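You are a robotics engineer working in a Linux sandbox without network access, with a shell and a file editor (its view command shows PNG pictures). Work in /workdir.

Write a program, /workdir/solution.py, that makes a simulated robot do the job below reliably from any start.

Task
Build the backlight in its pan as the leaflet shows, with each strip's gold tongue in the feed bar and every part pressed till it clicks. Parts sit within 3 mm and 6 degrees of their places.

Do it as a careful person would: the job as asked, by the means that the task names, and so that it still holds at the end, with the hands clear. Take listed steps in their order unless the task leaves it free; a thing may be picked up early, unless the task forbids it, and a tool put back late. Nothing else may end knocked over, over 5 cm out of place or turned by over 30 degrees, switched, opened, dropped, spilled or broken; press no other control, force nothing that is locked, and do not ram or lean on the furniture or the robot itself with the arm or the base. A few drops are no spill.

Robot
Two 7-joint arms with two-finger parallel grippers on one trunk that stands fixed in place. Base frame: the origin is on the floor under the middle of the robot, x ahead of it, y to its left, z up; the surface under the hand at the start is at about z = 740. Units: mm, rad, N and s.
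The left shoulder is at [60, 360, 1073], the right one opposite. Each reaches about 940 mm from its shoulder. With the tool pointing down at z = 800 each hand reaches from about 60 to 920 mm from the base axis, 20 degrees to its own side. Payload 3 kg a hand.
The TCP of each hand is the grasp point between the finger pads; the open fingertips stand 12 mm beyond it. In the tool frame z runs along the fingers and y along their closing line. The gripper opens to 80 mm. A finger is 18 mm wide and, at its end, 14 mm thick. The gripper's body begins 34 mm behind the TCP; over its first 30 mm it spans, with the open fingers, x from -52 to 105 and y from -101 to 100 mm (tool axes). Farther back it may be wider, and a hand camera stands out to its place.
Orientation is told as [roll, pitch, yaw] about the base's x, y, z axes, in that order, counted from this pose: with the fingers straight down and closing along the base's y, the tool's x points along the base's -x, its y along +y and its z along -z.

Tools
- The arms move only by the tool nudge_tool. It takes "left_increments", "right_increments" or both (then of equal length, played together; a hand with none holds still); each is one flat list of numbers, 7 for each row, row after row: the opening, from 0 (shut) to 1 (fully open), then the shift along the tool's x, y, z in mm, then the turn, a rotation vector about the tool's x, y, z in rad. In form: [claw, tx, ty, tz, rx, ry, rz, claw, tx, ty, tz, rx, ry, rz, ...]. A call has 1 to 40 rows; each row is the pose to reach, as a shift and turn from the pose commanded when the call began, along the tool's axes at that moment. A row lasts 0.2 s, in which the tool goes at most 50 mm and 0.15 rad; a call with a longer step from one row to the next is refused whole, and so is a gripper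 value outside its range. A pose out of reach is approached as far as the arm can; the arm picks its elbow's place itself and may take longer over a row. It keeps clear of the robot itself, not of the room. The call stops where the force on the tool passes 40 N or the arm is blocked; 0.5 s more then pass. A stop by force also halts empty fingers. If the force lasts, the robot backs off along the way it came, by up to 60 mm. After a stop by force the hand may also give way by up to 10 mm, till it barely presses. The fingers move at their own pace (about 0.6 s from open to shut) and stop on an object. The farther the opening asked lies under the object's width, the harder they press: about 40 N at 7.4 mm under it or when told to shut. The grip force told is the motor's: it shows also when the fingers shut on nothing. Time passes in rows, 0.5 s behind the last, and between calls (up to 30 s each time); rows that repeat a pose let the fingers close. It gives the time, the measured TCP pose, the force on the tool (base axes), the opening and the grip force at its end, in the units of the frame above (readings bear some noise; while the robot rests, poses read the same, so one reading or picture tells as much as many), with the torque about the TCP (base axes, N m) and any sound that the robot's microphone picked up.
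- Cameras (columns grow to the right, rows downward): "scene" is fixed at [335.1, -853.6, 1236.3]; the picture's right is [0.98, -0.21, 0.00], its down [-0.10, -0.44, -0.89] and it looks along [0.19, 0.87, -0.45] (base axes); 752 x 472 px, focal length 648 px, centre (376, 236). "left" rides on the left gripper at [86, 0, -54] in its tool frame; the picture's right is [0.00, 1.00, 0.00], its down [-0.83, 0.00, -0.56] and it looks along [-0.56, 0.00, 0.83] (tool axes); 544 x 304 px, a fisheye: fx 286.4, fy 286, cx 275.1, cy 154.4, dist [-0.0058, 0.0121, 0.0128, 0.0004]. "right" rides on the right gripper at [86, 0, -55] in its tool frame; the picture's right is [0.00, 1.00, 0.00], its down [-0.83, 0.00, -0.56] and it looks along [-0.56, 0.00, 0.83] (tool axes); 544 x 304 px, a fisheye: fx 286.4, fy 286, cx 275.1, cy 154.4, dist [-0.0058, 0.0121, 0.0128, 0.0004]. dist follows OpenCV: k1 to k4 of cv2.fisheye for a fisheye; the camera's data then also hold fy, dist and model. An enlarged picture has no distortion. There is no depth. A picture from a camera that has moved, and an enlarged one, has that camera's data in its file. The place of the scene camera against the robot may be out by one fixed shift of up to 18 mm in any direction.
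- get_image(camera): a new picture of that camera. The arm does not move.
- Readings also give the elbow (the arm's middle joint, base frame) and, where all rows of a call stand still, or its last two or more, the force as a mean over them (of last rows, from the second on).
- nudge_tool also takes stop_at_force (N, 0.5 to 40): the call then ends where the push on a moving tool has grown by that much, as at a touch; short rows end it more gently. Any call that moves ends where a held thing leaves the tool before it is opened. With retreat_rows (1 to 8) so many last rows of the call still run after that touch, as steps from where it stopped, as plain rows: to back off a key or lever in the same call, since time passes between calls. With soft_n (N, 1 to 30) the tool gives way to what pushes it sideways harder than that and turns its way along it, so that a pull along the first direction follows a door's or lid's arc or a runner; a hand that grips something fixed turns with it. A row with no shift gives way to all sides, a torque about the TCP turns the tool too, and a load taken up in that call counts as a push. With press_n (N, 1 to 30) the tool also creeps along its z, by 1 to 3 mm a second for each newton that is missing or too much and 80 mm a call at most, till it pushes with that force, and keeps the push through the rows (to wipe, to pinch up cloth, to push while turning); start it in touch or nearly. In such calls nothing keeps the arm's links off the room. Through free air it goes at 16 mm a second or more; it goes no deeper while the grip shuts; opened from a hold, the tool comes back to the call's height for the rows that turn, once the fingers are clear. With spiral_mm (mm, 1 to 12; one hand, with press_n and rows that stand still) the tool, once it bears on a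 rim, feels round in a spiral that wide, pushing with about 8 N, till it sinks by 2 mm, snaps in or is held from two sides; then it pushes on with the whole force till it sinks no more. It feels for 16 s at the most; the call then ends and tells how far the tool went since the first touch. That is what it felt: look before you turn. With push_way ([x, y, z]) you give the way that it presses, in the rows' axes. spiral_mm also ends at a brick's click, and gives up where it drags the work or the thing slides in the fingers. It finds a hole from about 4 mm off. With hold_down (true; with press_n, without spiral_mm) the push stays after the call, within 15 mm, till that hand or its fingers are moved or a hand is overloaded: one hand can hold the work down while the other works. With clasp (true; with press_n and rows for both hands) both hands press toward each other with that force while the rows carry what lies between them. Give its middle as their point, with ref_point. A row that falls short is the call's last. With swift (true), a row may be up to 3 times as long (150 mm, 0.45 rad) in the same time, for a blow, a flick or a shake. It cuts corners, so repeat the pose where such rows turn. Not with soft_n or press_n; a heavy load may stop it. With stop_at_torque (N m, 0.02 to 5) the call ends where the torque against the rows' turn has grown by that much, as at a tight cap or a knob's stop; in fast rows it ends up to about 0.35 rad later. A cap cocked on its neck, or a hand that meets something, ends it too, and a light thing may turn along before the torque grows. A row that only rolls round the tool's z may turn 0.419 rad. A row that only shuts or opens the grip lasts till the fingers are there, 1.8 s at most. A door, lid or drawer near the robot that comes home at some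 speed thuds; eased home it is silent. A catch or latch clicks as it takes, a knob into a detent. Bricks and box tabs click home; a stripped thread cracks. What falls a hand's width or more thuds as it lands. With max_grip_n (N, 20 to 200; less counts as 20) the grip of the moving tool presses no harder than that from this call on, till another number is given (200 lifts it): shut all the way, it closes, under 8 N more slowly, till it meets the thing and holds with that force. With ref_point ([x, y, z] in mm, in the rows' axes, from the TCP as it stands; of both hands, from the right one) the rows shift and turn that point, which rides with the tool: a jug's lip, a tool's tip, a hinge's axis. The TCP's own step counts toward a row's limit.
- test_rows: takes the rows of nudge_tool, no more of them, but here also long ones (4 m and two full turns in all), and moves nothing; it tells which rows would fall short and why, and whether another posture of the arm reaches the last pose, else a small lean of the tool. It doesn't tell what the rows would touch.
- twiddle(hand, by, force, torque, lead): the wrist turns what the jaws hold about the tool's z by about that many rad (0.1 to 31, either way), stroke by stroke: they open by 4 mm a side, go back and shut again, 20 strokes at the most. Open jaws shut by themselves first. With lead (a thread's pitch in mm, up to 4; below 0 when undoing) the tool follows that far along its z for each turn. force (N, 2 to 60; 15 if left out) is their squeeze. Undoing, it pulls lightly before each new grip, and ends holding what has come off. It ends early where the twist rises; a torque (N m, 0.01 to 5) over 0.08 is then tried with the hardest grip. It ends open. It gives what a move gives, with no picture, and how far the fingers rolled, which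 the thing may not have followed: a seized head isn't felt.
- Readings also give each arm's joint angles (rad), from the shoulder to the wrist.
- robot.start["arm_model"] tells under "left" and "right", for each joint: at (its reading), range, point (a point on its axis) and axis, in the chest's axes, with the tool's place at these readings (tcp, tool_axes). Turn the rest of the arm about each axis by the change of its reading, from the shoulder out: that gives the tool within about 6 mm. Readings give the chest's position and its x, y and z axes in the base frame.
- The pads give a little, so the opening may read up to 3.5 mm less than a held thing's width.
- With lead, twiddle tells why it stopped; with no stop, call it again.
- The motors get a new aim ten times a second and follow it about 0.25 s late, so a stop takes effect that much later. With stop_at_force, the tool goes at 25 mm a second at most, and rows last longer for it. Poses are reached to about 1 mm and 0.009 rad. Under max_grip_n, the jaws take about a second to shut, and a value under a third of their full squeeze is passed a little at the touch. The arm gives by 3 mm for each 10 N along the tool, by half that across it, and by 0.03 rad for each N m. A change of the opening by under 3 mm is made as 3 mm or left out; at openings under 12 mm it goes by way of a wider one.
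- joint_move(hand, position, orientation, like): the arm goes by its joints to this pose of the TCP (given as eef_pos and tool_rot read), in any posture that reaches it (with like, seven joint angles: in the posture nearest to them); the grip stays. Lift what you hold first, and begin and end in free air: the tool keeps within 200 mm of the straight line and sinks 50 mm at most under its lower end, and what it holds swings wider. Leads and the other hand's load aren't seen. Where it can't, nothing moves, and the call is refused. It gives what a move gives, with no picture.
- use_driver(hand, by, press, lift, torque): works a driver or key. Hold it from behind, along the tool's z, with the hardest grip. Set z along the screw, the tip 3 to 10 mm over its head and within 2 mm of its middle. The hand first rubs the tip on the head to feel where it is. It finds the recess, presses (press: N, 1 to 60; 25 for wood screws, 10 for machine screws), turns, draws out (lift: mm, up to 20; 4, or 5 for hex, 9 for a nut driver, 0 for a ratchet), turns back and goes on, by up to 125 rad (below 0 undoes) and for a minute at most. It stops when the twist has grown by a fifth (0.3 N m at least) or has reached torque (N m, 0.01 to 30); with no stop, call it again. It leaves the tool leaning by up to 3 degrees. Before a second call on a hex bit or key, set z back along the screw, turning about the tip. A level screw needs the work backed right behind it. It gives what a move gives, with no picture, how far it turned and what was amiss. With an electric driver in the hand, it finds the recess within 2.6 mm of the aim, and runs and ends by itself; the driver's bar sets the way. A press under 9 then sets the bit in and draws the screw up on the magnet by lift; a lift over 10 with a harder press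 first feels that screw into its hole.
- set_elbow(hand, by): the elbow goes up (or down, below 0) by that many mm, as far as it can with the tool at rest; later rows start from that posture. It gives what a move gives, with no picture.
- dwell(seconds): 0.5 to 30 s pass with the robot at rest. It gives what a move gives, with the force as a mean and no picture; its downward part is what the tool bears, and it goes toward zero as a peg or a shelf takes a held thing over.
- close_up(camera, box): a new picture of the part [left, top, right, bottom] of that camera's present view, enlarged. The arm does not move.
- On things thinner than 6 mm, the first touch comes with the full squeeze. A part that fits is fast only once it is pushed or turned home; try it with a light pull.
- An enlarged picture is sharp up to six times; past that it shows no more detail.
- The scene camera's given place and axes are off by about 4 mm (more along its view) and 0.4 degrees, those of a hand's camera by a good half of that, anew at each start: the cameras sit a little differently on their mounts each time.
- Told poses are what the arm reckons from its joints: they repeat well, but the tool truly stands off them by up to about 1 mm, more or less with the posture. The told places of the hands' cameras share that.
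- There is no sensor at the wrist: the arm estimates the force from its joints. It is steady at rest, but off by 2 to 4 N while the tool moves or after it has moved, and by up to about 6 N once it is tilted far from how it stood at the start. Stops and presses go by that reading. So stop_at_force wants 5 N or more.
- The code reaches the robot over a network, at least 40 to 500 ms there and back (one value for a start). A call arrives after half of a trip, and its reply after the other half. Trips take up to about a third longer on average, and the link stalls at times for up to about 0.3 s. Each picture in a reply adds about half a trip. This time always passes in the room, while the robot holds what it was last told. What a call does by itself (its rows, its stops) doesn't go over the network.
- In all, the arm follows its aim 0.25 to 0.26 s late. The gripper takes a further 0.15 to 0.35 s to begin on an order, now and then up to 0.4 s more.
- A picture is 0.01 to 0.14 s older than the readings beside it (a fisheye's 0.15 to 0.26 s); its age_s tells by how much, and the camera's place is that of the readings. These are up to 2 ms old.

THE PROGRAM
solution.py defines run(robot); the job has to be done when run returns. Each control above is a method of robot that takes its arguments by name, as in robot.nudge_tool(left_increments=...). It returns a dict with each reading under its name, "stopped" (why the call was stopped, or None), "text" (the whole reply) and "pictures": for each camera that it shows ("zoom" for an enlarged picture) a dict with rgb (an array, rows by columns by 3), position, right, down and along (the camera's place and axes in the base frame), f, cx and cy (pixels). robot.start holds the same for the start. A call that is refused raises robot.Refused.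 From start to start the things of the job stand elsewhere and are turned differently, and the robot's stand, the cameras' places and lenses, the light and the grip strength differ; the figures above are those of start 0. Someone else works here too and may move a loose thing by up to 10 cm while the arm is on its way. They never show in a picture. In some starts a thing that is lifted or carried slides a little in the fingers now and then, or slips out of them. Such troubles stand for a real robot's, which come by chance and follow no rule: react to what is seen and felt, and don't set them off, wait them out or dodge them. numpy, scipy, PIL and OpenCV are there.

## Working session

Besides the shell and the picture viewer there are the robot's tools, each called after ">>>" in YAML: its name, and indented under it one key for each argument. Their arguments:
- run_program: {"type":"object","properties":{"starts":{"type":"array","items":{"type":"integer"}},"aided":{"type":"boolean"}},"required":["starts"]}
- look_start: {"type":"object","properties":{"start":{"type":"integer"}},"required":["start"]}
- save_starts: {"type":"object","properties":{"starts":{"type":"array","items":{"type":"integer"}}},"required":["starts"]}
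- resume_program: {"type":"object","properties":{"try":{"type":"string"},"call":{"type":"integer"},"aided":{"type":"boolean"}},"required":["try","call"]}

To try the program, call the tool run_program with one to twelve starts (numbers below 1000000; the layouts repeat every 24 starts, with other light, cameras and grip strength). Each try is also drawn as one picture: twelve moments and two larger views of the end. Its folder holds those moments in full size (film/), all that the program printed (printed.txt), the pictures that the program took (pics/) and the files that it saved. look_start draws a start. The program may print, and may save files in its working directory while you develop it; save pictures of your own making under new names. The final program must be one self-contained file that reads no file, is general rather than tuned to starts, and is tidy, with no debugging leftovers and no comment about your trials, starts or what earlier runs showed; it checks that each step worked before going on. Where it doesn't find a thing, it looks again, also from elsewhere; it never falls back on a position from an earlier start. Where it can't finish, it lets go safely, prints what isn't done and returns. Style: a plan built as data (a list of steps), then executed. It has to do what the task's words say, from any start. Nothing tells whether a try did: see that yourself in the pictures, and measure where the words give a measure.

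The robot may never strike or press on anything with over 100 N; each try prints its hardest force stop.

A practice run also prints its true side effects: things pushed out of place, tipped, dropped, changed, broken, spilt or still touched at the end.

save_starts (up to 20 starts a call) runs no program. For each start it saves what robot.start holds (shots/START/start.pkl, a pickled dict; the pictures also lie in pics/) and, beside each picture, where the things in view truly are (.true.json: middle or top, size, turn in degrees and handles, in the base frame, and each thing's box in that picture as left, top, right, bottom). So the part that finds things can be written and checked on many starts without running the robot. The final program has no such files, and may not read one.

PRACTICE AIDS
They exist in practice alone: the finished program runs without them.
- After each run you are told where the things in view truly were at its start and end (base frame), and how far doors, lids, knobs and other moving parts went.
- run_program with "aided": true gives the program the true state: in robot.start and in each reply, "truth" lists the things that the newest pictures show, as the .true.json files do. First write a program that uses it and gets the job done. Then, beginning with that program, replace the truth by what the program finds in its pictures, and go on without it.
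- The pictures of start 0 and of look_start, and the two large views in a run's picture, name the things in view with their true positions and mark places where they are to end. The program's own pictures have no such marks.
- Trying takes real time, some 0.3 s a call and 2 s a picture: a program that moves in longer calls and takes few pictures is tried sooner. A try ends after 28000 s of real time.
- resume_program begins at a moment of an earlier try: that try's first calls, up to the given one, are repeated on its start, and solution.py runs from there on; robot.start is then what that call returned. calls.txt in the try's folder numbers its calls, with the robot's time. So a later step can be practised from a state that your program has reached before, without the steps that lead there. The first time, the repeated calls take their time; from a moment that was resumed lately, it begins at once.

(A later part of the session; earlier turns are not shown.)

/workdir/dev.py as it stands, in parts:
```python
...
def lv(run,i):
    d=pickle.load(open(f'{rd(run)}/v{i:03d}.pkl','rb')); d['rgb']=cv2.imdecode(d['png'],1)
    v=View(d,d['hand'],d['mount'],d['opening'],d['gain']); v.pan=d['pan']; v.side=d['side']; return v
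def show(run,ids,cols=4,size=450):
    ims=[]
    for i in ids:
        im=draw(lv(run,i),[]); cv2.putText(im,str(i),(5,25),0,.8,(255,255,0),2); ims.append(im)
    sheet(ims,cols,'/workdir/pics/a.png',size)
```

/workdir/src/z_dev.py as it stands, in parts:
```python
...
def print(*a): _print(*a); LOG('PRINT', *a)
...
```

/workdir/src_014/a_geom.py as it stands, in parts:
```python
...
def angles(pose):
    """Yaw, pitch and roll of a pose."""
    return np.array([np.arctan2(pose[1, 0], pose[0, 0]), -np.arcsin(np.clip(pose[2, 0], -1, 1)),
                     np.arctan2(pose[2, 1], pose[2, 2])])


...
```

```bash
cd /workdir && cat src/c_view.py src/d_find.py; cat dev.py
```

```text
# ---------------------------------------------------------------- pictures and outline fitting

class View:
    """An enlarged picture of a hand's camera, with the hand's pose at the time."""

    def __init__(self, picture, hand_pose, mount, opening, gain):
        self.rgb = picture["rgb"].astype(np.float32) * np.float32(gain)
        self.f = picture["f"]
        self.centre = np.array([picture["cx"], picture["cy"]]) - 0.5
        self.hand_pose, self.opening = hand_pose, opening
        self.camera = hand_pose @ mount
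        self.clear = np.zeros(self.rgb.shape[:2], np.uint8)
        self.clear[3:-3, 3:-3] = 1
        self.hide(hand_pose, [box(*b) for b in gripper_boxes(opening)[:6]])

    def pixels(self, local):
        """Pixels of points given in the camera's frame."""
        return self.centre + self.f * local[..., :2] / np.maximum(local[..., 2:], 1.0)

    def project(self, points):
        return self.pixels(apply(inv(self.camera), points))

    def hide(self, pose, solids):
        """Marks what these convex solids cover as not to be seen."""
        for solid in solids:
            grown = solid + np.sign(solid - solid.mean(0))
            hull = cv2.convexHull(np.clip(self.project(apply(pose, grown)), -3e4, 3e4).astype(np.int32))
            cv2.fillConvexPoly(self.clear, hull, 0)

    def shows(self, pixels):
        column = np.clip(np.rint(pixels[..., 0]), 0, self.clear.shape[1] - 1).astype(int)
        row = np.clip(np.rint(pixels[..., 1]), 0, self.clear.shape[0] - 1).astype(int)
        return self.clear[row, column] > 0

    def colours(self, pixels):
        return cv2.remap(self.rgb, pixels.astype(np.float32), None, cv2.INTER_LINEAR,
                         borderMode=cv2.BORDER_REPLICATE)

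    def chart(self, grid):
        """The colours at a grid of points, and which of the points are in sight."""
        pixels = self.project(grid)
        return self.colours(pixels), self.shows(pixels)


def outline(view, to_camera, patch):
    """Points on the visible outline of a patch, with their outward normals in the picture."""
    hulls = []
    for solid in patch.solids:
        local = apply(to_camera, solid)
        if local[:, 2].min() < 2:
            continue
        pixels = view.pixels(local)
        order = cv2.convexHull(pixels.astype(np.float32), returnPoints=False)[:, 0]
        order = np.r_[order, order[0]]
        sides = np.diff(pixels[order], axis=0)
        normals = sides[:, ::-1] * (1, -1) / (norm(sides, axis=1, keepdims=True) + 1e-9)
        hulls.append((solid[order], normals, (normals * pixels[order[:-1]]).sum(1)))
    points, outward = [np.zeros((0, 3))], [np.zeros((0, 2))]
    for corners, normals, _ in hulls:
        way = np.r_[0, np.cumsum(norm(np.diff(corners, axis=0), axis=1))]
        at = np.arange(patch.spacing / 2, way[-1], patch.spacing)
        points.append(np.column_stack([np.interp(at, way, c) for c in corners.T]))
        outward.append(normals[np.searchsorted(way, at) - 1])
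    points, outward = np.vstack(points), np.vstack(outward)
    pixels = view.pixels(apply(to_camera, points))
    keep = (view.shows(pixels) | patch.on_hand) & (patch.only(points) if patch.only else True)
    for _, normals, offsets in hulls:
        keep &= ((pixels + 0.3 * outward) @ normals.T - offsets).max(1) > 0
    return points[keep], outward[keep]


class Edges:
    """The edges that a picture has within `reach` mm of the outline of a shape."""

    def __init__(self, view, to_camera, shape, reach):
        lines = [outline(view, to_camera, patch) for patch in shape]
        self.view, self.cuts = view, np.cumsum([len(points) for points, _ in lines])[:-1]
        self.points, self.normals = (np.vstack(column) for column in zip(*lines))
        local = apply(to_camera, self.points)
        scale = view.f / local[:, 2]
        self.noise = np.hypot(0.3, 0.08 * scale)
        self.found, self.weight = view.pixels(local), np.zeros(len(local))
        if not len(local):
            return
        ticks = np.arange(-24, 25)
        step = np.maximum(reach * scale / 20, 0.4)
        colours = view.colours(self.found[:, None] + (step[:, None] * ticks)[..., None] * self.normals[:, None])
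        fall = -ndimage.gaussian_filter1d(colours, 1.5, axis=1, order=1)
        contrast = np.vstack([patch.cue(part) for patch, part in zip(shape, np.split(fall, self.cuts))])
        span = np.maximum(reach * scale, 1.6) / step
        inner = contrast[:, 1:-1]
        peaks = (inner >= contrast[:, :-2]) & (inner > contrast[:, 2:]) & (abs(ticks[1:-1]) <= span[:, None])
        merit = np.where(peaks, inner * (1 - 0.5 * (ticks[1:-1] / span[:, None]) ** 2), 0)
        rows, best = np.arange(len(local)), merit.argmax(1) + 1
        before, peak, after = (contrast[rows, best + k] for k in (-1, 0, 1))
        between = np.clip(0.5 * (after - before) / np.maximum(2 * peak - before - after, 1e-6), -0.5, 0.5)
        self.found = self.found + (step * (ticks[best] + between))[:, None] * self.normals
        strength = peak / (colours[rows, best].mean(1) + 25)
        self.weight = np.clip(strength / 0.012 - 0.5, 0, 1) * (merit.max(1) > 0)

    def misses(self, to_camera):
        """How far the outline lies from the edges, in units of their noise."""
        return ((self.view.pixels(apply(to_camera, self.points)) - self.found) * self.normals).sum(1) / self.noise

    def hits(self, to_camera):
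        """For each patch, which points of its outline have an edge on them."""
        return np.split((self.weight > 0.3) & (abs(self.misses(to_camera)) < 3), self.cuts)


SWELL = 0.5  # pixels by which blur and glare make a patch look larger or smaller


def adjust(sightings, spread, reaches):
    """Finds the small parameters that lay outlines on edges.

    `sightings(x)` lists (view, pose in the camera's frame, shape); `spread` is how large each
    parameter is expected to be. Gives the parameters and the share of the outlines that lies on edges.
    """
    spread = np.array(spread, float)
    x = np.zeros(len(spread))
    for reach in reaches:
        edges = [Edges(*sighting, reach) for sighting in sightings(x * spread)]
        weight = np.hstack([e.weight for e in edges])

        def misses(at):
            return np.hstack([e.misses(s[1]) for e, s in zip(edges, sightings(at * spread))])

        miss = misses(x)
        slope = np.column_stack([(misses(x + 1e-3 * unit) - miss) / 1e-3 for unit in np.eye(len(x))])
        swell = block_diag(*(part[:, None] for e in edges for part in np.split(SWELL / e.noise, e.cuts)))
        slope, start = np.hstack([slope, swell]), np.r_[x, np.zeros(swell.shape[1])]
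        change = np.zeros(len(start))
        for tolerance in np.geomspace(max(6 * reach, 2), max(reach, 1.5), 8):
            trust = 0.1 * weight / (1 + ((miss + slope @ change) / tolerance) ** 2) ** 2
            weighted = slope.T * trust
            change = -np.linalg.solve(weighted @ slope + np.eye(len(start)), weighted @ miss + start)
        x = x + change[:len(x)]
    tally = {}
    for edge, (_, pose, shape) in zip(edges, sightings(x * spread)):
        for patch, hits in zip(shape, edge.hits(pose)):
            tally.setdefault(patch, []).extend(hits)
    return x * spread, np.mean([np.mean(hits) for hits in tally.values() if len(hits) >= 10] or [0])


def fit(shape, pose, views, spread, reaches=(3, 2, 1, 0.6), about=None):
    """Refines the pose of a shape; gives it with the share of its outline that lies on edges.

    `spread` holds the expected shifts and turns, in the frame `about` or else in the shape's own.
    """
    about = pose if about is None else about
    starts, rest = [inv(view.camera) @ about for view in views], inv(about) @ pose
    x, share = adjust(lambda x: [(v, s @ twist(x) @ rest, shape) for v, s in zip(views, starts)], spread, reaches)
    return about @ twist(x) @ rest, share


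# ---------------------------------------------------------------- finding things

def level(pose, xs, ys, z, step):
    """A grid of points at one height of a frame."""
    x, y = np.meshgrid(np.arange(*xs, step), np.arange(*ys, step), indexing="ij")
    return apply(pose, np.dstack([x, y, np.full(x.shape, z)]))


def chart(views, grid, feature):
    """A feature of colour over a grid; near and steep views count most."""
    total, weights = 0, 0
    for view in views:
        colours, seen = view.chart(grid)
        rays = view.camera[:3, 3] - grid
        weight = seen * (100 * rays[..., 2] / (rays ** 2).sum(-1)) ** 2 * rays[..., 2] ** 4 / (rays ** 2).sum(-1) ** 2
        total, weights = total + weight * feature(colours), weights + weight
    values = total / np.maximum(weights, 1e-12)
    return np.where(weights > 0, values, np.median(values[weights > 0]) if weights.any() else 0).astype(np.float32)


@functools.cache
def kernel(pattern, turn, step):
    half = int(230 / step)
    x, y = np.mgrid[-half:half + 1, -half:half + 1] * step
    marks = pattern(x * np.cos(turn) + y * np.sin(turn), y * np.cos(turn) - x * np.sin(turn))
    spare = half - abs(np.argwhere(marks) - half).max(0)
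    marks = marks[spare[0]:len(marks) - spare[0], spare[1]:len(marks) - spare[1]]
    return np.float32((marks > 0) / (marks > 0).sum() - (marks < 0) / (marks < 0).sum())


def spot(view, grid, feature, pattern, turns, least, count=1):
    """Poses on a grid at which a pattern, positive inside and negative round about, best matches a view."""
    values = chart([view], grid, feature)
    along = grid[1, 0] - grid[0, 0]
    scores = np.array([cv2.filter2D(values, -1, kernel(pattern, turn, round(norm(along), 2)),
                                    borderType=cv2.BORDER_REPLICATE) for turn in turns])
    poses = []
    while len(poses) < count and scores.max() > least:
        turn, *cell = np.unravel_index(scores.argmax(), scores.shape)
        poses.append(frame(grid[tuple(cell)], np.arctan2(along[1], along[0]) + turns[turn]))
        in_line = (abs(apply(inv(poses[-1]), grid)) < (150, 14, 1)).all(-1)
        scores[(abs(np.sin(turns - turns[turn])) < 0.25)[:, None, None] & in_line] = least
    return poses


def best_views(views, points, count=2):
    """The views that show most of the points, from near and from above."""
    def merit(view):
        ray = view.camera[:3, 3] - points.mean(0)
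        return view.shows(view.project(points)).mean() ** 3 * ray[2] ** 2 / norm(ray) ** 3

    ranked = sorted(views, key=merit, reverse=True)
    return [view for view in ranked[:count] if merit(view) >= 0.4 * merit(ranked[0])]


def find_pan(view):
    """The rough pose of the pan: a grey oblong with green mat all round it."""
    def pattern(u, v):
        return 1 * within(u, v, (-98, 98), (-153, 153)) + within(u, v, (-110, 110), (-165, 165)) \
            - within(u, v, (-135, 135), (-183, 183))

    grid = level(np.eye(4), (250, 950), (-500, 500), MAT_HEIGHT + 13, 4)
    poses = spot(view, grid, greyness, pattern, np.linspace(-0.5, 0.5, 21), 0.45)
    return next((raised(pose, -13) for pose in poses), None)


def find_sockets(view, pan):
    """The pose of the pan from its five sockets, near a rough pose."""
    def pattern(u, v):
        radius = np.min([np.hypot(u - x, v - y) for x, y, _ in SOCKETS], 0)
        return 1 * ((radius > 4) & (radius < 7)) - (radius < 2.8)

    grid = level(pan, (-100, 100), (-130, 130), 12, 0.7)
    poses = spot(view, grid, paleness, pattern, np.linspace(-0.12, 0.12, 21), 0.25)
    return next((raised(pose, -12) for pose in poses), None)


def calibration(views, mount, pan):
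    """The camera's pose on the hand and the pan's pose that agree with the pads and sockets as seen."""
    fingers = copy.copy(views[0])
    fingers.rgb = np.max([view.rgb for view in views], 0)
    pads, sockets = pad_shape(fingers.opening), socket_shape(SOCKETS)
    x, _ = adjust(lambda x: [(fingers, inv(mount @ frame(x)), pads)], (3, 3, 3), (6, 4, 2, 1))
    mount = mount @ frame(x)
    views[1].camera = views[1].hand_pose @ mount
    pan = find_sockets(views[1], pan)
    if pan is None:
        return None

    def sightings(x):
        to_camera = inv(mount @ twist(x[:6]))
        return [(view, to_camera @ inv(view.hand_pose) @ pan @ twist(x[6:]), sockets) for view in views] \
            + [(fingers, to_camera, pads)]

    x, share = adjust(sightings, (2, 2, 2, 0.002, 0.002, 0.002, 3, 3, 3, 0, 0, 0.02), (2.5, 2, 1, 0.6, 0.6))
    LOG("calibrated", x, share, (pan @ twist(x[6:]))[:3, 3])
    return (mount @ twist(x[:6]), pan @ twist(x[6:])) if share > 0.5 else None


def best_first(results):
    return sorted(results, key=lambda result: -result[1])


def best_fit(fits, enough=0.8):
    """The first of the fits that is good enough, or else the best."""
    tried = []
    for pose, share in fits:
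        if share > enough:
            return pose, share
        tried.append((pose, share))
    return best_first(tried)[0]


def apart(parts, taken):
    """Those of the parts, taken in turn, that are not just further sightings of another."""
    kept = []
    for part in parts:
        gaps = [cKDTree(other.bulk[:, :2]).query(part.bulk[:, :2])[0] for other in taken + kept
                if part.kind in (other.kind, PIN)]
        if all(np.median(gap) > 5 for gap in gaps):
            kept.append(part)
    return kept


def sight_long_parts(kind, pan, views):
    """Yields poses of bars, strips or rails, on the mat or on top of other things, with their shares."""
    def in_one_view(view, guess):
        ray = (view.camera - guess)[:3, 3]
        sight = frame(guess[:3, 3], np.arctan2(ray[1], ray[0]), np.arccos(ray[2] / norm(ray)))
        pose, _ = fit(kind.shape, guess, [view], (5, 5, 12, 0.015, 0.015, 0.015), (10, 7, 5, 3), sight)
        return fit(kind.shape, pose, [view], (3, 3, 4, 0.03, 0.08, 0.02), (4, 2.5, 1))

    def in_all_views(pose):
        chosen = best_views(views, apply(pose, kind.bulk), 3)
        pose, share = fit(kind.shape, pose, chosen, (2, 2, 3, 0.05, 0.03, 0.01), (3, 2, 1.5, 0.8))
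        if pose[2, 3] > pan[2, 3] + 2.5:
            return pose, share
        return fit(kind.shape, frame((*pose[:2, 3], pan[2, 3]), angles(pose)[0]), chosen, (2, 2, 0, 0, 0, 0.01))

    top, middle = kind.shape[0].solids[0][:, 2].max(), kind.solids[0][:, 0].mean()
    starts = [frame((middle + x, 0, -top), yaw) @ frame((-middle, 0, 0))
              for x in (0, 15, -15) for yaw in ((0,) if PI in kind.turns else (0, PI))]
    guesses = [(rank, view, guess) for view in views for rank, guess in enumerate(
        spot(view, mat_level(pan, 16, 2), kind.feature, kind.pattern, np.arange(60) * PI / 60, 0.2, 5))]
    for _, view, guess in sorted(guesses, key=lambda entry: entry[0]):
        on_mat = apply(inv(pan), guess[:3, 3])[0] > MAT_X[0]
        if on_mat and view.shows(view.project(apply(guess, kind.bulk))).mean() > 0.5:
            pose, share = best_fit(in_one_view(view, guess @ start) for start in starts)
            if share > 0.45:
                yield in_all_views(pose)


def find_long_parts(kind, count, pan, views, taken):
    """Up to `count` parts of a kind, the best match first; clear ones are masked out of the views."""
    found = []
    for pose, share in sight_long_parts(kind, pan, views) if count else ():
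        found.append((pose, share))
        if share > 0.82:
            for view in views:
                view.hide(pose, kind.solids)
            if sum(share > 0.82 for _, share in found) == count:
                break
    DEBUG(kind.name, pan, found)
    return apart([Part(kind, pose) for pose, share in best_first(found) if share > 0.55], taken)[:count]


def mat_level(pan, height, step):
    return level(pan, (TABLE_EDGE - 20, MAT_X[1] + 90), (MAT_Y[0] - 30, MAT_Y[1] + 30), height, step)


def blobs(views, grid, feature, least, count):
    """Places of a 1.5 mm grid where a spot of a pin's size stands out, with how much it does."""
    values = chart(views, grid, feature)
    smooth = ndimage.gaussian_filter(values, 1)
    around = [ndimage.shift(smooth, (9.5 * np.cos(a), 9.5 * np.sin(a)), order=0, mode="nearest") for a in ROUND[::2]]
    scores = ndimage.gaussian_filter(values, 2.2) - np.sort(around, 0)[-2]
    summits = (scores == ndimage.maximum_filter(scores, 11)) & (scores > least)
    return best_first(zip(grid[summits], scores[summits]))[:count]


def find_pins(pan, views):
    """Likely places of pins, the likeliest first; each is taken to stand until it is seen from near."""
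    found = [blob for height in (12, 5, 6 - MAT_THICKNESS)
             for blob in blobs(views, mat_level(pan, height, 1.5)[:-60], paleness, 0.1, 25)]
    DEBUG("pin", pan, [(frame(p), s) for p, s in found])
    return [Part(PIN, frame(place) @ inv(PIN_MIDDLE)) for place, _ in best_first(found)]


def is_upright(pose):
    return pose[2, 2] > 0.95


def read_pin(pan, place, views):
    """How a pin stands or lies, from near views of which the first looks straight down on it."""
    near = blobs(views[:1], level(frame(place), (-24, 24), (-24, 24), 0, 1.5), paleness, 0.05, 3)
    if not near:
        return None
    place = apply(inv(pan), min(near, key=lambda blob: norm(blob[0] - place) - 30 * blob[1])[0])
    floor = pan @ frame((*place[:2], ground(place)))
    reaches = (4, 3, 2, 1, 0.6)
    fits = [fit(PIN.shape, floor, views, (3, 3, 2, 0.02, 0.02, 0), reaches)]
    if fits[0][1] < 0.8:
        middles = [floor @ frame((0, 0, height), yaw, tilt) for tilt, height in PIN_RESTS for yaw in ROUND[::3]]
        fits += [fit(PIN.shape, middle @ inv(PIN_MIDDLE), views, (3, 3, 3, 0.3, 0.15, 0), (5, 4) + reaches, middle)
                 for middle in middles]
    DEBUG("read_pin", pan, fits)
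    pose, share = best_first(fits)[0]
    x, y, z = pose[:3, 2]
    LOG("  pin", apply(inv(pan), pose[:3, 3]), pose[:3, 2], share)
    if share < 0.55:
        return None
    return frame(pose[:3, 3]) if is_upright(pose) else frame(pose[:3, 3], np.arctan2(y, x), np.arccos(z))


def find_holders(pan, views):
    guesses = [frame(place - (0, 0, 6)) for place, _ in blobs(views, mat_level(pan, 6, 1.5)[:90], blackness, 0.3, 8)]
    fits = [fit(HOLDER_SHAPE, guess, best_views(views, apply(guess, HOLDER_BODY)), (3, 3, 0.3, 0, 0, 0))
            for guess in guesses]
    DEBUG("holder", pan, fits)
    return [pose for pose, share in fits if share > 0.45]


def find_clutter(pan, views):
    """Points that fill the coloured things beside the mat: slim ones count as tall, wide ones as low."""
    grid = level(pan, (TABLE_EDGE, 200), (-440, 440), 5 - MAT_THICKNESS, 6)
    beside = abs(apply(inv(pan), grid)[..., 1]) > MAT_Y[1]
    charts = [view.chart(grid) for view in views]
    gaudy = np.all([(gaudiness(colours) > 0.4) | ~seen for colours, seen in charts], 0)
    labels, count = ndimage.label(gaudy & beside & np.any([seen for _, seen in charts], 0))
    feet = [grid[labels == label] for label in range(1, count + 1)]
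    return np.vstack([np.zeros((0, 3))] + [foot + (0, 0, z) for foot in feet if len(foot) > 2
                                           for z in (np.arange(15, 110, 15) if len(foot) < 90 else (35,))])


def finger_gain(view):
    """The colour balance that makes the white fingers and black pads of the open hand grey."""
    colours, _ = view.chart(apply(view.hand_pose, np.stack(
        [block((-9, -9), sorted((s * 42, s * 52)), (-8, 4), 1) for s in (1, -1)])))
    return colours.mean() / colours.mean((0, 1))


import glob,pickle,time
exec(''.join(open(f).read() for f in sorted(glob.glob('/workdir/src/[a-y]_*.py'))))
from vis import load,sheet
np.set_printoptions(precision=2,suppress=True,linewidth=200)
def told(p): T=np.eye(4); T[:3]=np.column_stack([p['right'],p['down'],p['along'],p['position']]); return T
def readpose(r,h): return frame(r[h+'_eef_pos'],*r[h+'_tool_rot'][::-1])
def tmount(s,h):
    d=pickle.load(open(f'/workdir/shots/{s}/start.pkl','rb')); return inv(readpose(d,h))@told(d['pictures'][h])
def mkview(p,h,tm,mount=None): return View(p,readpose(p['read'],h),tm if mount is None else mount,p['read'][h+'_gripper_width'],1)
def draw(view,items,k=1,crop=False):
    im=cv2.resize(np.clip(255*(view.rgb/255)**.8,0,255).astype(np.uint8),None,fx=k,fy=k,interpolation=cv2.INTER_CUBIC); U=[]
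    for pose,shape in items:
        T=inv(view.camera)@pose; e=Edges(view,T,shape,.6); ok=(e.weight>.3)&(abs(e.misses(T))<3)
        for u,o in zip(view.pixels(apply(T,e.points)),ok):
            u=(u+.5)*k-.5; U.append(u); cv2.circle(im,tuple(np.rint(u).astype(int)),1 if k>1 else 0,(0,255,255) if o else (255,0,0),-1)
    if crop and U:
        a=np.maximum(np.min(U,0)-25,0).astype(int); b=(np.max(U,0)+25).astype(int); im=im[a[1]:b[1],a[0]:b[0]]
    return im[::-1,::-1].copy()

NOM=np.array([[0,0.827,0.5622,-85.62],[1,0,0,0],[0,0.5622,-0.827,54.16],[0,0,0,1]])
def six(E): return np.r_[E[:3,3],Rotation.from_matrix(E[:3,:3]).as_rotvec()*1e3]
def LOG(*a): print(*[np.round(x, 2) if isinstance(x, (float, np.floating, np.ndarray, list)) else x for x in a])
SHOW=[0]
def DEBUG(name,pan,found):
    if SHOW[0]: print(name,(lambda t:' '.join(t.split()).replace('[ ','['))(' | '.join(f"{(inv(pan)@p)[:3,3].round().astype(int)} {np.degrees(angles(p)).round().astype(int)} {s:.2f}" for p,s in sorted(found,key=lambda r:-r[1])[:SHOW[0]])))
def rd(n): return glob.glob(f'/workdir/runs/{n}*' if '_' not in n else f'/workdir/runs/{n.replace("_","_start")}')[0]
def lv(run,i):
    d=pickle.load(open(f'{rd(run)}/v{i:03d}.pkl','rb')); d['rgb']=cv2.imdecode(d['png'],1)
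    v=View(d,d['hand'],d['mount'],d['opening'],d['gain']); v.pan=d['pan']; v.side=d['side']; return v
def show(run,ids,cols=4,size=450):
    ims=[]
    for i in ids:
        im=draw(lv(run,i),[]); cv2.putText(im,str(i),(5,25),0,.8,(255,255,0),2); ims.append(im)
    sheet(ims,cols,'/workdir/pics/a.png',size)
```

```bash
cd /workdir && for s in 72 37 29 34; do echo "== $s"; grep -n -A14 "light strip at (-72" runs/016_start$s/log.txt | head -24 | cut -c1-220; done
```

```text
== 72
40:[v27 c127] light strip at (-72, -2) of the pan
41-[v27 c127]   option 3.95 left [0.  5.2] [  4.57 194.23  17.05   0.    -0.  ] [-72.    -2.    16.7   -1.57  -0.  ]
42-[v28 c131]   pre [ 0.17  0.16  0.23  0.21  0.36 -0.19] 0.77
43-[v28 c136]   gripped 14.7 [-0.2   0.63 -0.1   0.   -0.    0.  ]
44-[v29 c139]   hold [ 0.13 -0.01  0.43 -0.51 -0.03  2.02] 0.99
45-[v29 c139]   pan [ 0.73  0.44 -0.01  0.    0.   -0.3 ] 0.89
46-[v29 c141] EVENT nudge_tool None stopped in row 2 (left hand): the force on the tool passed its limit at 46 N (the readings are from after the stop); the commanded pose is now the measured one
47:[v29 c141] PRINT light strip at (-72, -2) of the pan: the left arm was stopped in row 2 (left hand): the force on the tool passed its limit at 46 N (the readings are from after the stop); the commanded pose is now the
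48-[v39 c167] survey trip(4,194,12) rail(1,-288,0) rail(1,-242,0)  pin(-130,132,0)  pin(-186,-200,-7)  pin(-123,-42,0)  pin(-164,-276,0)  pin(-189,10,0) 5
49:[v39 c167] light strip at (-72, -2) of the pan
50-[v39 c168]   option 4.44 left [13.5  5.2] [ -9.57 194.42  16.86   0.    -0.  ] [-72.    11.5   16.7   -1.57  -0.  ]
51-[v40 c171]   pre [ 0.51 -0.1   0.25  0.22 -1.1  -0.68] 0.74
52-[v40 c175]   gripped 15.0 [-0.1  -0.26  0.   -0.   -0.    0.  ]
53-[v41 c178]   hold [ 0.19  0.16  0.42 -1.24 -2.56 -1.04] 1.0
54-[v41 c178]   pan [ 0.61  0.55 -0.1   0.    0.   -0.54] 0.88
55-[v41 c179]   settled [ 0.08 -0.24 -0.14 -2.8   2.19  3.09]
56-[v41 c180]   down [-0.22 -0.23  3.86 -0.8  -3.83 -3.9 ] 2
57-[v41 c185]   press 24 0.53 3
58-[v41 c186] support pin at (48, 75) of the pan
59-[v43 c191]   pin [-131.47  132.8    -0.63] [-0.01  0.01  1.  ] 1.0
60-[v43 c191]   option 0.74 left [ 0. 19.] [-131.47  132.8    18.37    0.     -0.  ] [48.  75.  23.8  0.  -0. ]
61-[v44 c194]   pre [-0.05  0.31 -0.06  0.    0.    0.  ] 1.0
62-[v44 c197]   gripped 12.2 [-0.2  -0.47  0.2   0.    0.   -2.  ]
63-[v45 c200]   hold [ 1.21  0.07  0.28 -0.37 -8.36  0.  ] 1.0
== 37
41:[v27 c130] light strip at (-72, -2) of the pan
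42-[v27 c130]   option 4.29 left [0.  5.2] [  3.76 193.81  17.65  -0.     0.  ] [-72.    -2.    16.7   -1.57  -0.  ]
43-[v28 c134]   pre [-0.21 -0.06 -0.25  0.24  2.06 -0.94] 0.79
44-[v28 c140]   gripped 14.7 [-0.   -0.58 -0.1   0.   -0.    0.  ]
45-[v29 c143]   hold [-0.2   0.12  0.28 -0.85 -0.47 -1.43] 1.0
46-[v29 c143]   pan [ 0.58 -0.13 -0.06  0.    0.   -0.03] 0.94
47-[v29 c144] EVENT nudge_tool None stopped in row 4 (left hand): the force on the tool passed its limit at 42 N (the readings are from after the stop); the commanded pose is now the measured one
48:[v29 c144] PRINT light strip at (-72, -2) of the pan: the left arm was stopped in row 4 (left hand): the force on the tool passed its limit at 42 N (the readings are from after the stop); the commanded pose is now the
49-[v39 c170] survey trip(5,193,12) rail(2,-288,0) rail(2,-242,0)  pin(-142,-250,0)  pin(-132,-286,0)  pin(-171,-2,0)  pin(-142,-60,0)  pin(-214,-229,-18) 5
50:[v39 c170] light strip at (-72, -2) of the pan
51-[v39 c171]   option 5.38 left [13.5  5.2] [ -8.7  193.22  17.29  -0.01  -0.  ] [-72.    11.5   16.7   -1.57  -0.  ]
52-[v40 c174]   pre [ 0.2  -0.24  0.12  0.21  0.47  1.17] 0.74
53-[v40 c177]   gripped 14.7 [ 0.    0.15  0.   -0.    0.   -0.  ]
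54-[v41 c180]   hold [-0.08  0.11  0.04 -0.22 -1.75 -2.65] 1.0
55-[v41 c180]   pan [ 0.67 -0.2   0.01  0.    0.    0.2 ] 0.89
56-[v41 c182]   settled [-0.07  0.14  0.24  3.67  2.36  2.12]
57-[v41 c183]   down [-0.06  0.35  3.24  5.67  2.36  2.12] 3
58-[v41 c188]   press 24 0.45 4
59-[v41 c189] support pin at (48, 75) of the pan
60-[v43 c194]   pin [-141.84 -249.8    -1.06] [-0.    0.01  1.  ] 0.99
61-[v43 c194]   option 2.5 right [ 0. 19.] [-141.84 -249.8    17.94    0.79   -0.  ] [48.  75.  23.8 -0.  -0. ]
62-[v44 c197]   pre [ 0.19  0.25 -0.05  0.    0.    0.  ] 1.0
63-[v44 c200]   gripped 11.8 [ 0.07 -0.21  0.    0.    0.   -0.  ]
64-[v45 c203]   hold [ 1.23 -0.1   0.42  0.54 -5.84  0.  ] 1.0
== 29
40:[v27 c128] light strip at (-72, -2) of the pan
41-[v27 c128]   option 3.91 left [0.  5.2] [  4.33 240.4   17.18  -3.14   0.  ] [-72.    -2.    16.7   -1.57  -0.  ]
42-[v28 c132]   pre [-0.72 -0.57  0.39 -0.21  0.65 -0.67] 0.8
43-[v28 c136]   gripped 14.8 [-0.09  0.08 -1.   -0.    0.    0.  ]
44-[v29 c139]   hold [-0.12  0.05 -0.1   0.16  4.   -1.75] 1.0
45-[v29 c139]   pan [ 0.25  0.05  0.06  0.    0.   -0.44] 0.9
46-[v29 c141] EVENT nudge_tool None stopped in row 2 (left hand): the force on the tool passed its limit at 45 N (the readings are from after the stop); the commanded pose is now the measured one
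47:[v29 c141] PRINT light strip at (-72, -2) of the pan: the left arm was stopped in row 2 (left hand): the force on the tool passed its limit at 45 N (the readings are from after the stop); the commanded pose is now the
48-[v39 c168] survey trip(2,241,13) rail(49,-243,0) rail(2,-288,0)  pin(-67,-247,0)  pin(-126,-6,0)  pin(-94,-244,0)  pin(-144,-36,0)  pin(-198,-109,0) 5
49:[v39 c168] light strip at (-72, -2) of the pan
50-[v39 c169]   option 4.53 left [13.5  5.2] [ 15.47 241.28  17.84  -3.14   0.  ] [-72.    11.5   16.7   -1.57  -0.  ]
51-[v40 c173]   pre [-0.57 -0.72 -0.44 -0.24 -0.24 -1.07] 0.76
52-[v40 c176]   gripped 14.8 [ 0.1  0.4 -0.1 -0.   0.  -0. ]
53-[v41 c179]   hold [ 0.16  0.08  0.55  1.12 -0.3  -2.64] 0.98
54-[v41 c179]   pan [-0.48  0.58  0.21  0.    0.   -3.61] 0.91
55-[v41 c182]   settled [-0.28 -0.11  0.01 -3.35  1.16 -2.9 ]
56-[v41 c183]   down [-0.59  0.16  2.92 -3.35  1.16 -2.9 ] 2
57-[v41 c188]   press 24 0.37 3
58-[v41 c189] support pin at (48, 75) of the pan
59-[v43 c194]   pin [ -66.74 -246.83    0.13] [-0.  0.  1.] 1.0
60-[v43 c194]   option 0.76 right [ 0. 19.] [ -66.74 -246.83   19.13    0.     -0.  ] [48.  75.  23.8 -0.  -0. ]
61-[v44 c197]   pre [-0.01 -0.02 -0.09  0.    0.    0.  ] 0.97
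62-[v44 c202]   gripped 11.8 [-0.1   0.72  0.1   0.    0.    0.  ]
63-[v45 c205]   hold [  0.45  -0.03  -1.08  -3.02 -17.31  -0.  ] 1.0
== 34
40:[v27 c120] light strip at (-72, -2) of the pan
41-[v27 c121]   option 4.54 right [0.  5.2] [   3.46 -193.76   18.67    0.      0.  ] [-72.    -2.    16.7    1.57  -0.  ]
42-[v28 c124]   pre [ 0.17  0.17 -0.68  0.03 -1.12  0.29] 0.86
43-[v28 c127]   gripped 14.8 [ 0.    0.23 -0.1  -3.   -7.   -0.04]
44-[v28 c129] EVENT nudge_tool None stopped in row 17 (right hand): the force on the tool passed its limit at 40 N (the readings are from after the stop); the commanded pose is now the measured one
45:[v28 c129] PRINT light strip at (-72, -2) of the pan: the right arm was stopped in row 17 (right hand): the force on the tool passed its limit at 40 N (the readings are from after the stop); the commanded pose is now 
46-[v38 c155] survey trip(4,-194,14) rail(2,-242,0) rail(2,-288,0)  pin(-146,-28,0)  pin(-130,-4,0)  pin(-138,-102,0)  pin(-189,-140,0)  pin(-195,-4,0) 5
47:[v38 c155] light strip at (-72, -2) of the pan
48-[v38 c156]   option 4.64 right [-13.5   5.2] [  -9.99 -194.13   19.02   -0.      0.  ] [-72.   -15.5   16.7    1.57  -0.  ]
49-[v39 c159]   pre [ 0.18  0.04 -0.92  0.27 -3.28  1.34] 0.85
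50-[v39 c162]   gripped 14.8 [-0.1  -0.39 -0.3   0.   -0.   -0.  ]
51-[v40 c165]   hold [ 0.25 -0.01  0.13  0.13 -1.54 -2.74] 0.95
52-[v40 c165]   pan [-0.3   0.3   0.4   0.    0.   10.58] 0.76
53-[v40 c169]   settled [-0.07  0.01  0.19 -0.46 -5.47 -1.54]
54-[v40 c170]   down [ 0.23 -0.2   3.39 -0.47 -6.47 -1.54] 2
55-[v40 c175]   press 24 0.6 3
56-[v40 c176] support pin at (48, 75) of the pan
57-[v42 c181]   pin [-155.93  -32.87    7.23] [0.92 0.4  0.  ] 0.79
58-[v44 c185]   pin [-131.46   -3.01    0.25] [-0.01 -0.01  1.  ] 1.0
59-[v44 c185]   option 1.02 right [ 0. 19.] [-131.46   -3.01   19.25    0.52   -0.  ] [48.  75.  23.8  0.  -0. ]
60-[v45 c188]   pre [-0.18 -0.05 -0.12  0.    0.    0.  ] 0.97
61-[v45 c191]   gripped 12.0 [-0.05 -0.25 -0.1   0.   -0.   -0.  ]
```

```bash
cd /workdir && export OMP_NUM_THREADS=1 OPENBLAS_NUM_THREADS=1 && cat > /tmp/q.py <<'E'
from dev import *
for s in (72,37,29,33,41,50,28,43,45,32,35):
  for i in (23,29,41):
    v=lv(f'016_{s}',i); h=inv(v.pan)@v.hand_pose
    if abs(abs(h[0,3])-72)<4: print(s,i,v.side,h[:3,3],angles(h)*1e3,v.opening)
show('016_72',[23,29,41],3,540)
E
PYTHONPATH=. python3 /tmp/q.py; sed -n 135,145p runs/016_start72/calls.txt | cut -c1-400
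```

```text
135 270.8 s nudge_tool
136 272.9 s nudge_tool
137 274.2 s nudge_tool
138 278.4 s nudge_tool
139 278.6 s close_up
140 280.4 s nudge_tool
141 281.5 s nudge_tool
142 285.7 s nudge_tool
143 287.9 s nudge_tool
144 290.3 s nudge_tool
145 291.9 s nudge_toolTraceback (most recent call last):
  File "/tmp/q.py", line 1, in <module>
    from dev import *
  File "/workdir/dev.py", line 2, in <module>
    exec(''.join(open(f).read() for f in sorted(glob.glob('/workdir/src/[a-y]_*.py'))))
    ~~~~^^^^^^^^^^^^^^^^^^^^^^^^^^^^^^^^^^^^^^^^^^^^^^^^^^^^^^^^^^^^^^^^^^^^^^^^^^^^^^^
  File "<string>", line 12, in <module>
ModuleNotFoundError: No module named 'cv2'
```

View /workdir/pics/a.png

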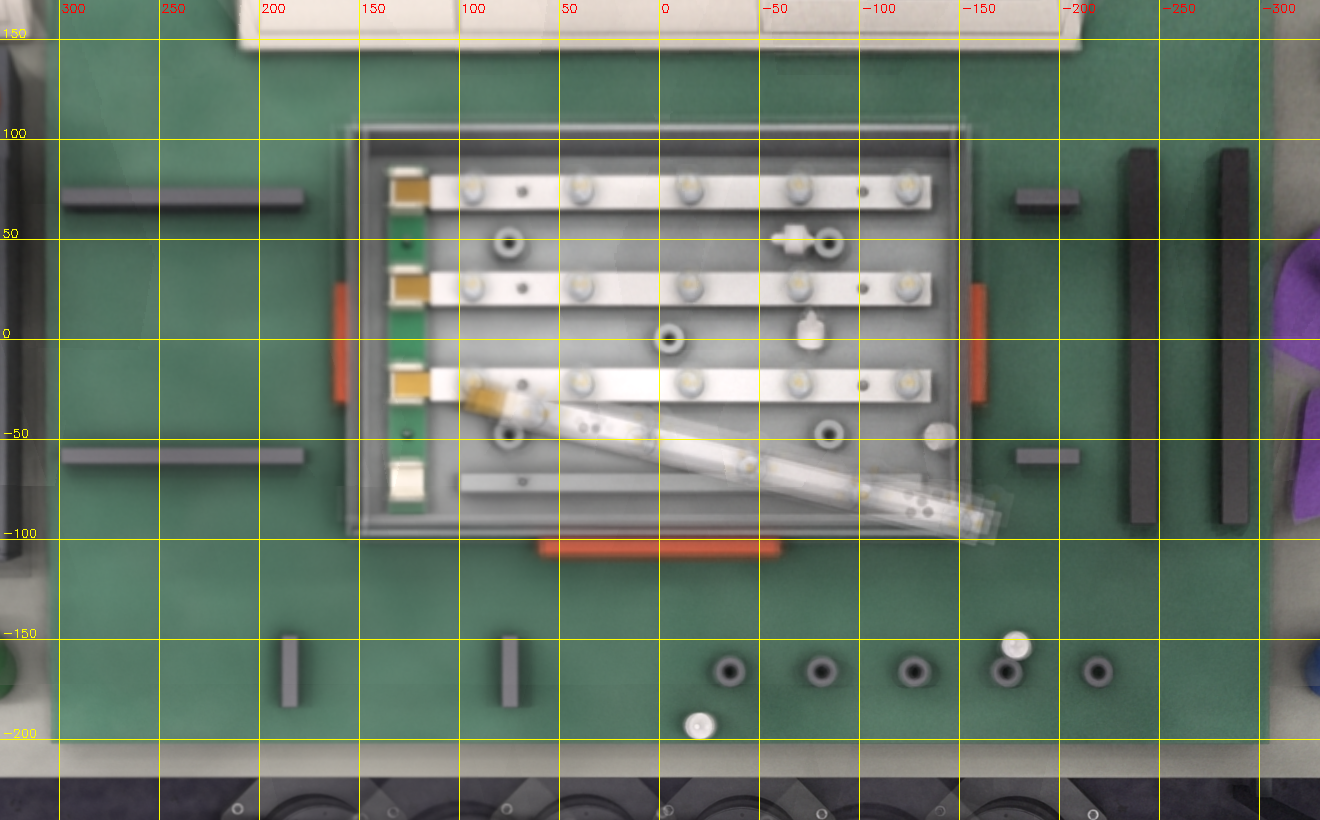

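```bash
cd /workdir && export OMP_NUM_THREADS=1 OPENBLAS_NUM_THREADS=1 && cp /tmp/q.py q.py && python3 q.py; for s in 33 41 50 28 43 45 32 35; do echo "== $s"; grep -A8 "light strip at (-72" runs/016_start$s/log.txt | egrep "option|settled|down|pan \[" | cut -c1-150; done
```

```text
72 23 right [71.9  -1.72 30.83] [1560.76   -4.     -7.  ] 14.7
72 29 left [-75.01  -3.84  37.13] [-1572.24     4.     -13.  ] 15.0
72 41 left [-72.69  11.56  29.73] [-1572.24     2.       0.  ] 14.7
37 23 right [70.7  -0.07 31.65] [1569.43   -3.     -5.  ] 14.7
37 29 left [-75.29  -2.23  37.45] [-1577.57    -5.      -2.  ] 14.7
37 41 left [-72.5   11.87  31.85] [-1575.57    -7.      -0.  ] 14.7
29 23 right [72.34 -2.56 30.39] [1571.12   -0.     -7.  ] 14.8
29 29 left [-75.46  -3.18  37.29] [-1580.88     5.      -3.  ] 14.8
29 41 left [-73.76  11.02  31.39] [-1577.88     5.      -3.  ] 14.8
33 23 left [72.19 -2.11 31.01] [-1570.24     3.       2.  ] 14.6
33 29 right [-72.61  -1.53  30.51] [1576.76   -2.     -7.  ] 14.6
41 23 right [71.92 -2.56 32.35] [1562.27   -2.      4.  ] 14.7
41 29 right [-72.38  -1.01  31.15] [1571.27   -5.     -5.  ] 14.7
50 23 right [72.16 -2.45 30.81] [1565.34   -4.     -2.  ] 14.8
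50 29 right [-70.44  -3.41  29.51] [1565.34   -0.     -2.  ] 14.8
28 23 left [71.94 -2.39 31.09] [-1569.23     3.       0.  ] 14.8
28 29 right [-71.16  -2.86  30.49] [1563.77    2.      2.  ] 14.8
43 23 left [71.94 37.55 30.99] [-1572.93    -4.       7.  ] 14.7
43 29 right [-73.15  -1.46  30.89] [1571.07    2.     -2.  ] 14.7
45 23 left [71.72 -2.6  30.93] [-1565.31    -0.      -2.  ] 15.0
45 29 right [-70.98  -2.41  29.63] [1564.69   -5.      3.  ] 15.0
32 23 right [72.1  -1.24 30.94] [1574.75   -2.     -4.  ] 14.8
32 29 left [-68.9   -2.46  32.44] [-1558.25    -3.      -0.  ] 14.8
35 23 right [70.56 -0.49 31.45] [1574.71  -14.      2.  ] 14.9
35 29 left [-72.54  -2.7   31.75] [-1563.29    -4.       2.  ] 14.9
== 33
[v27 c125]   option 4.09 right [0.  5.2] [   3.65 -194.47   17.55    0.      0.  ] [-72.    -2.    16.7    1.57  -0.  ]
[v29 c135]   pan [ 0.62 -0.2  -0.04  0.    0.    6.07] 0.84
[v29 c139]   settled [ 0.33  0.43 -0.06  0.28  5.11 -1.96]
[v29 c140]   down [ 0.35  0.01  3.64  0.27  3.11 -2.97] 0
== 41
[v27 c127]   option 4.75 right [0.  5.2] [   2.34 -193.49   16.77    0.      0.  ] [-72.    -2.    16.7    1.57  -0.  ]
[v29 c136]   pan [-0.85  0.5  -1.22  0.    0.   -1.05] 0.87
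[v29 c140]   settled [-0.09 -0.21  0.63  3.59  0.4  -1.54]
[v29 c141]   down [-0.1  -0.22  2.83  3.58  0.4   0.46] 2
== 50
[v27 c126]   option 4.48 right [0.  5.2] [   2.14 -193.84   17.56    0.      0.  ] [-72.    -2.    16.7    1.57  -0.  ]
[v29 c138]   pan [-0.13  0.32 -0.03  0.    0.   -0.69] 0.7
[v29 c142]   settled [-0.32  0.1   0.09 -2.88  4.59  3.34]
[v29 c143]   down [ 0.18 -0.09  3.29 -0.88  4.59  2.33] 2
== 28
[v27 c126]   option 4.64 right [0.  5.2] [   3.82 -193.61   17.43    0.      0.  ] [-72.    -2.    16.7    1.57  -0.  ]
[v29 c135]   pan [ 0.43  0.4  -0.31  0.    0.    1.34] 0.89
[v29 c139]   settled [ 0.21  0.03 -0.13  2.48  4.58  5.17]
[v29 c140]   down [ 0.19 -0.08  3.27  3.49  4.58  3.17] 0
== 43
[v27 c126]   option 6.16 right [0.  5.2] [   4.15 -191.93   16.66    0.      0.  ] [-72.    -2.    16.7    1.57  -0.  ]
[v29 c135]   pan [ 0.12  2.23 -1.12  0.    0.    0.86] 0.91
[v29 c139]   settled [-0.64 -0.36  0.01  3.62  0.45  3.55]
[v29 c140]   down [-0.05 -0.56  3.31  3.63  0.44  1.55] 0
== 45
[v27 c126]   option 4.08 right [0.  5.2] [   3.61 -194.56   17.87   -0.     -0.  ] [-72.    -2.    16.7    1.57  -0.  ]
[v29 c135]   pan [ 0.36  0.21  0.31  0.    0.   -1.58] 0.81
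[v29 c136]   settled [ 0.1   0.18 -0.01 -4.85  2.27  0.8 ]
[v29 c137]   down [ 0.19 -0.02  3.99 -4.85  2.27  0.8 ] 1
== 32
[v27 c122]   option 4.38 left [0.  5.2] [  3.77 194.01  17.53   0.     0.  ] [-72.    -2.    16.7   -1.57  -0.  ]
[v29 c131]   pan [ 0.78  0.66 -0.16  0.    0.   -0.83] 0.72
[v29 c135]   settled [-0.23  0.3  -0.21  2.75 -1.61 -5.76]
[v29 c136]   down [-0.32  0.39  3.39 -1.25 -6.61 -3.78] 1
== 35
[v27 c123]   option 4.01 left [0.  5.2] [  4.34 240.18  17.55  -3.14   0.  ] [-72.    -2.    16.7   -1.57  -0.  ]
[v29 c133]   pan [ 0.59  0.54  0.09  0.    0.   -0.72] 0.91
[v29 c137]   settled [ 0.66  0.12  0.55  2.24  5.1  -2.97]
[v29 c138]   down [ 0.36 -0.17  3.65  2.24  5.1  -2.97] 2
```

View /workdir/pics/a.png

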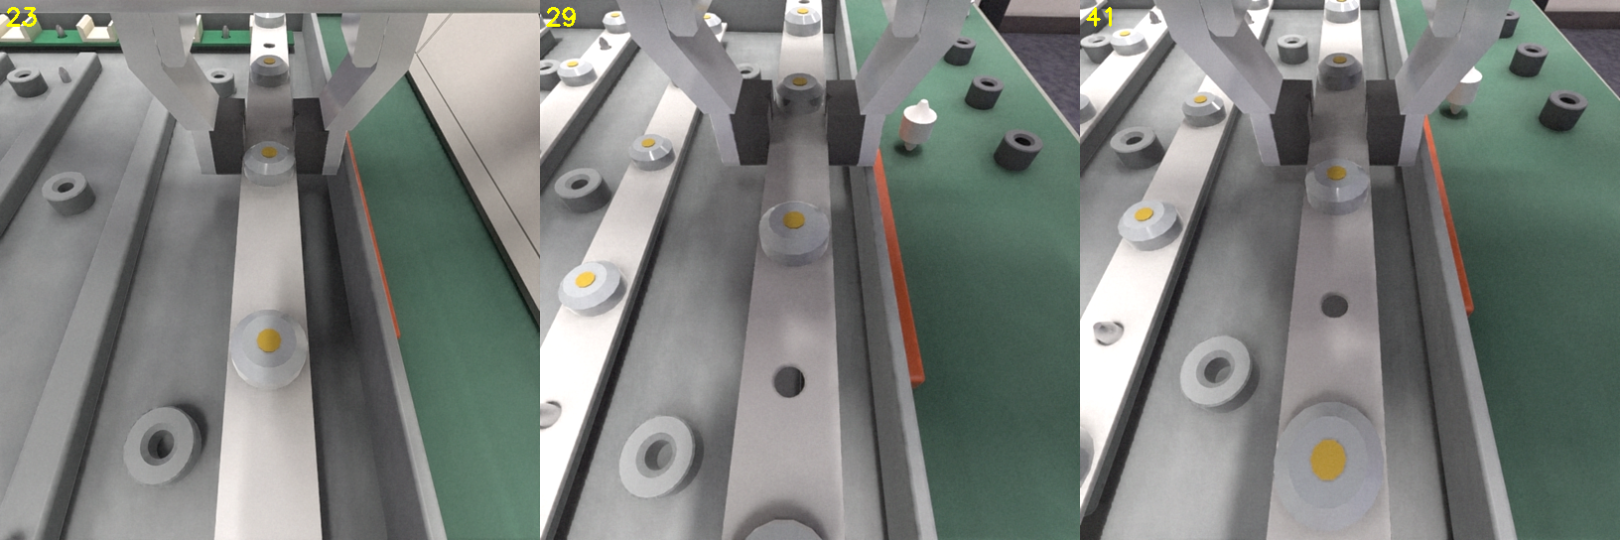

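```bash
cd /workdir && for s in 29 34 37 43; do echo "== $s"; grep -n -B13 -A3 -m1 "pin did not click" runs/016_start$s/log.txt | cut -c1-170; done
```

```text
== 29
57-[v41 c188]   press 24 0.37 3
58-[v41 c189] support pin at (48, 75) of the pan
59-[v43 c194]   pin [ -66.74 -246.83    0.13] [-0.  0.  1.] 1.0
60-[v43 c194]   option 0.76 right [ 0. 19.] [ -66.74 -246.83   19.13    0.     -0.  ] [48.  75.  23.8 -0.  -0. ]
61-[v44 c197]   pre [-0.01 -0.02 -0.09  0.    0.    0.  ] 0.97
62-[v44 c202]   gripped 11.8 [-0.1   0.72  0.1   0.    0.    0.  ]
63-[v45 c205]   hold [  0.45  -0.03  -1.08  -3.02 -17.31  -0.  ] 1.0
64-[v45 c205]   pan [ 0.29  0.72  0.12  0.    0.   -0.01] 0.74
65-[v45 c209]   settled [ 0.35 -0.08  0.24  1.   -2.31 -0.79]
66-[v45 c210]   down [ 0.44 -0.18  0.84  1.   -2.31 -0.79] 2
67-[v45 c215]   press 24 -1.53 2
68-[v45 c217]   press 30 -1.53 2
69-[v45 c219]   press 35 -1.43 2
70:[v45 c220] PRINT support pin at (48, 75) of the pan: the support pin did not click home
71-[v55 c241] survey rail(2,-288,0) rail(49,-243,0)  pin(-126,-6,0)  pin(-144,-36,0)  pin(-94,-244,0)  pin(-198,-109,0)  pin(56,76,0) 5
72-[v55 c241] support pin at (48, 75) of the pan
73-[v57 c246]   pin [47.98 75.79  6.23] [-0.  0.  1.] 0.98
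== 34
76-[v50 c225]   press 24 0.31 5
77-[v50 c226] support pin at (0, -5) of the pan
78-[v52 c230]   pin [-192.48 -139.72   -0.01] [-0.01 -0.02  1.  ] 1.0
79-[v52 c230]   option 0.47 right [ 0. 19.] [-192.48 -139.72   18.99    0.     -0.  ] [ 0.  -5.  23.8  0.  -0. ]
80-[v53 c233]   pre [ 0.16 -0.42 -0.11  0.    0.    0.  ] 0.96
81-[v53 c237]   gripped 12.0 [ 0.1  -0.12 -0.   -0.   -0.   -0.  ]
82-[v54 c240]   hold [  4.99   0.21  -3.2    5.62 -16.4   -0.  ] 0.83
83-[v54 c240]   pan [-0.58  0.34  0.01  0.    0.    0.02] 0.88
84-[v54 c244]   settled [-0.29 -0.01 -0.    2.62  2.6  -0.01]
85-[v54 c245]   down [-0.43 -0.53  2.69  2.62  2.6  -0.01] 5
86-[v54 c250]   press 24 6.09 5
87-[v54 c252]   press 30 -2.51 5
88-[v54 c254]   press 35 -2.81 5
89:[v54 c255] PRINT support pin at (0, -5) of the pan: the support pin did not click home
90-[v64 c276] survey rail(2,-242,0) rail(2,-288,0)  pin(-146,-28,0)  pin(-195,-4,0)  pin(96,332,0) 5
91-[v64 c276] support pin at (0, -5) of the pan
92-[v66 c280]   pin [-155.13  -33.09    6.05] [0.92 0.39 0.01] 0.9
== 37
58-[v41 c188]   press 24 0.45 4
59-[v41 c189] support pin at (48, 75) of the pan
60-[v43 c194]   pin [-141.84 -249.8    -1.06] [-0.    0.01  1.  ] 0.99
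61-[v43 c194]   option 2.5 right [ 0. 19.] [-141.84 -249.8    17.94    0.79   -0.  ] [48.  75.  23.8 -0.  -0. ]
62-[v44 c197]   pre [ 0.19  0.25 -0.05  0.    0.    0.  ] 1.0
63-[v44 c200]   gripped 11.8 [ 0.07 -0.21  0.    0.    0.   -0.  ]
64-[v45 c203]   hold [ 1.23 -0.1   0.42  0.54 -5.84  0.  ] 1.0
65-[v45 c203]   pan [-0.85 -0.8  -0.09  0.    0.   -0.03] 0.81
66-[v45 c207]   settled [-0.18  0.19  0.1  -3.44 -1.82 -3.13]
67-[v45 c208]   down [ 0.7   0.09  3.41 -3.44 -3.82 -3.14] 1
68-[v45 c213]   press 24 0.64 1
69-[v45 c215]   press 30 -0.46 1
70-[v45 c217]   press 35 -0.26 1
71:[v45 c218] PRINT support pin at (48, 75) of the pan: the support pin did not click home
72-[v55 c239] survey rail(2,-242,0) rail(2,-288,0)  pin(-132,-286,0)  pin(-171,-2,0)  pin(-142,-60,0)  pin(-216,-228,-18)  pin(96,332,0) 5
73-[v55 c239] support pin at (48, 75) of the pan
74-[v57 c244]   pin [-132.04 -285.05   21.93] [ 0.14 -0.06 -0.99] 0.84
== 43
88-[v45 c248]   press 24 -0.97 3
89-[v45 c249] support pin at (-48, -85) of the pan
90-[v47 c253]   pin [-177.99    1.65   -0.79] [-0.01 -0.    1.  ] 1.0
91-[v47 c253]   option 0.37 right [ 0. 19.] [-177.99    1.65   18.21    0.26   -0.  ] [-48.  -85.   23.8  -0.   -0. ]
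92-[v48 c256]   pre [-0.28 -0.   -0.12  0.    0.    0.  ] 1.0
93-[v48 c259]   gripped 12.0 [-0.   -0.85  0.    0.    0.    0.  ]
94-[v49 c262]   hold [  2.33   0.15  -0.28   4.91 -15.74   0.  ] 0.76
95-[v49 c262]   pan [-1.17  2.07 -0.15  0.    0.    0.03] 0.84
96-[v49 c264]   settled [ 0.16 -0.05 -0.26 -3.09  0.26 -0.17]
97-[v49 c265]   down [ 0.1   0.04  4.84 -3.09  0.26 -0.17] 3
98-[v49 c270]   press 24 -2.86 3
99-[v49 c272]   press 30 -2.66 3
100-[v49 c274]   press 35 -2.86 3
101:[v49 c275] PRINT support pin at (-48, -85) of the pan: the support pin did not click home
102-[v59 c296] survey rail(2,-240,0) rail(3,-285,0)  pin(96,332,0) 5
103-[v59 c296] support pin at (-48, -85) of the pan
104-[v61 c300]   pin [ 99.74 323.97  -2.62] [ 0.11  0.52 -0.85] 0.43
```

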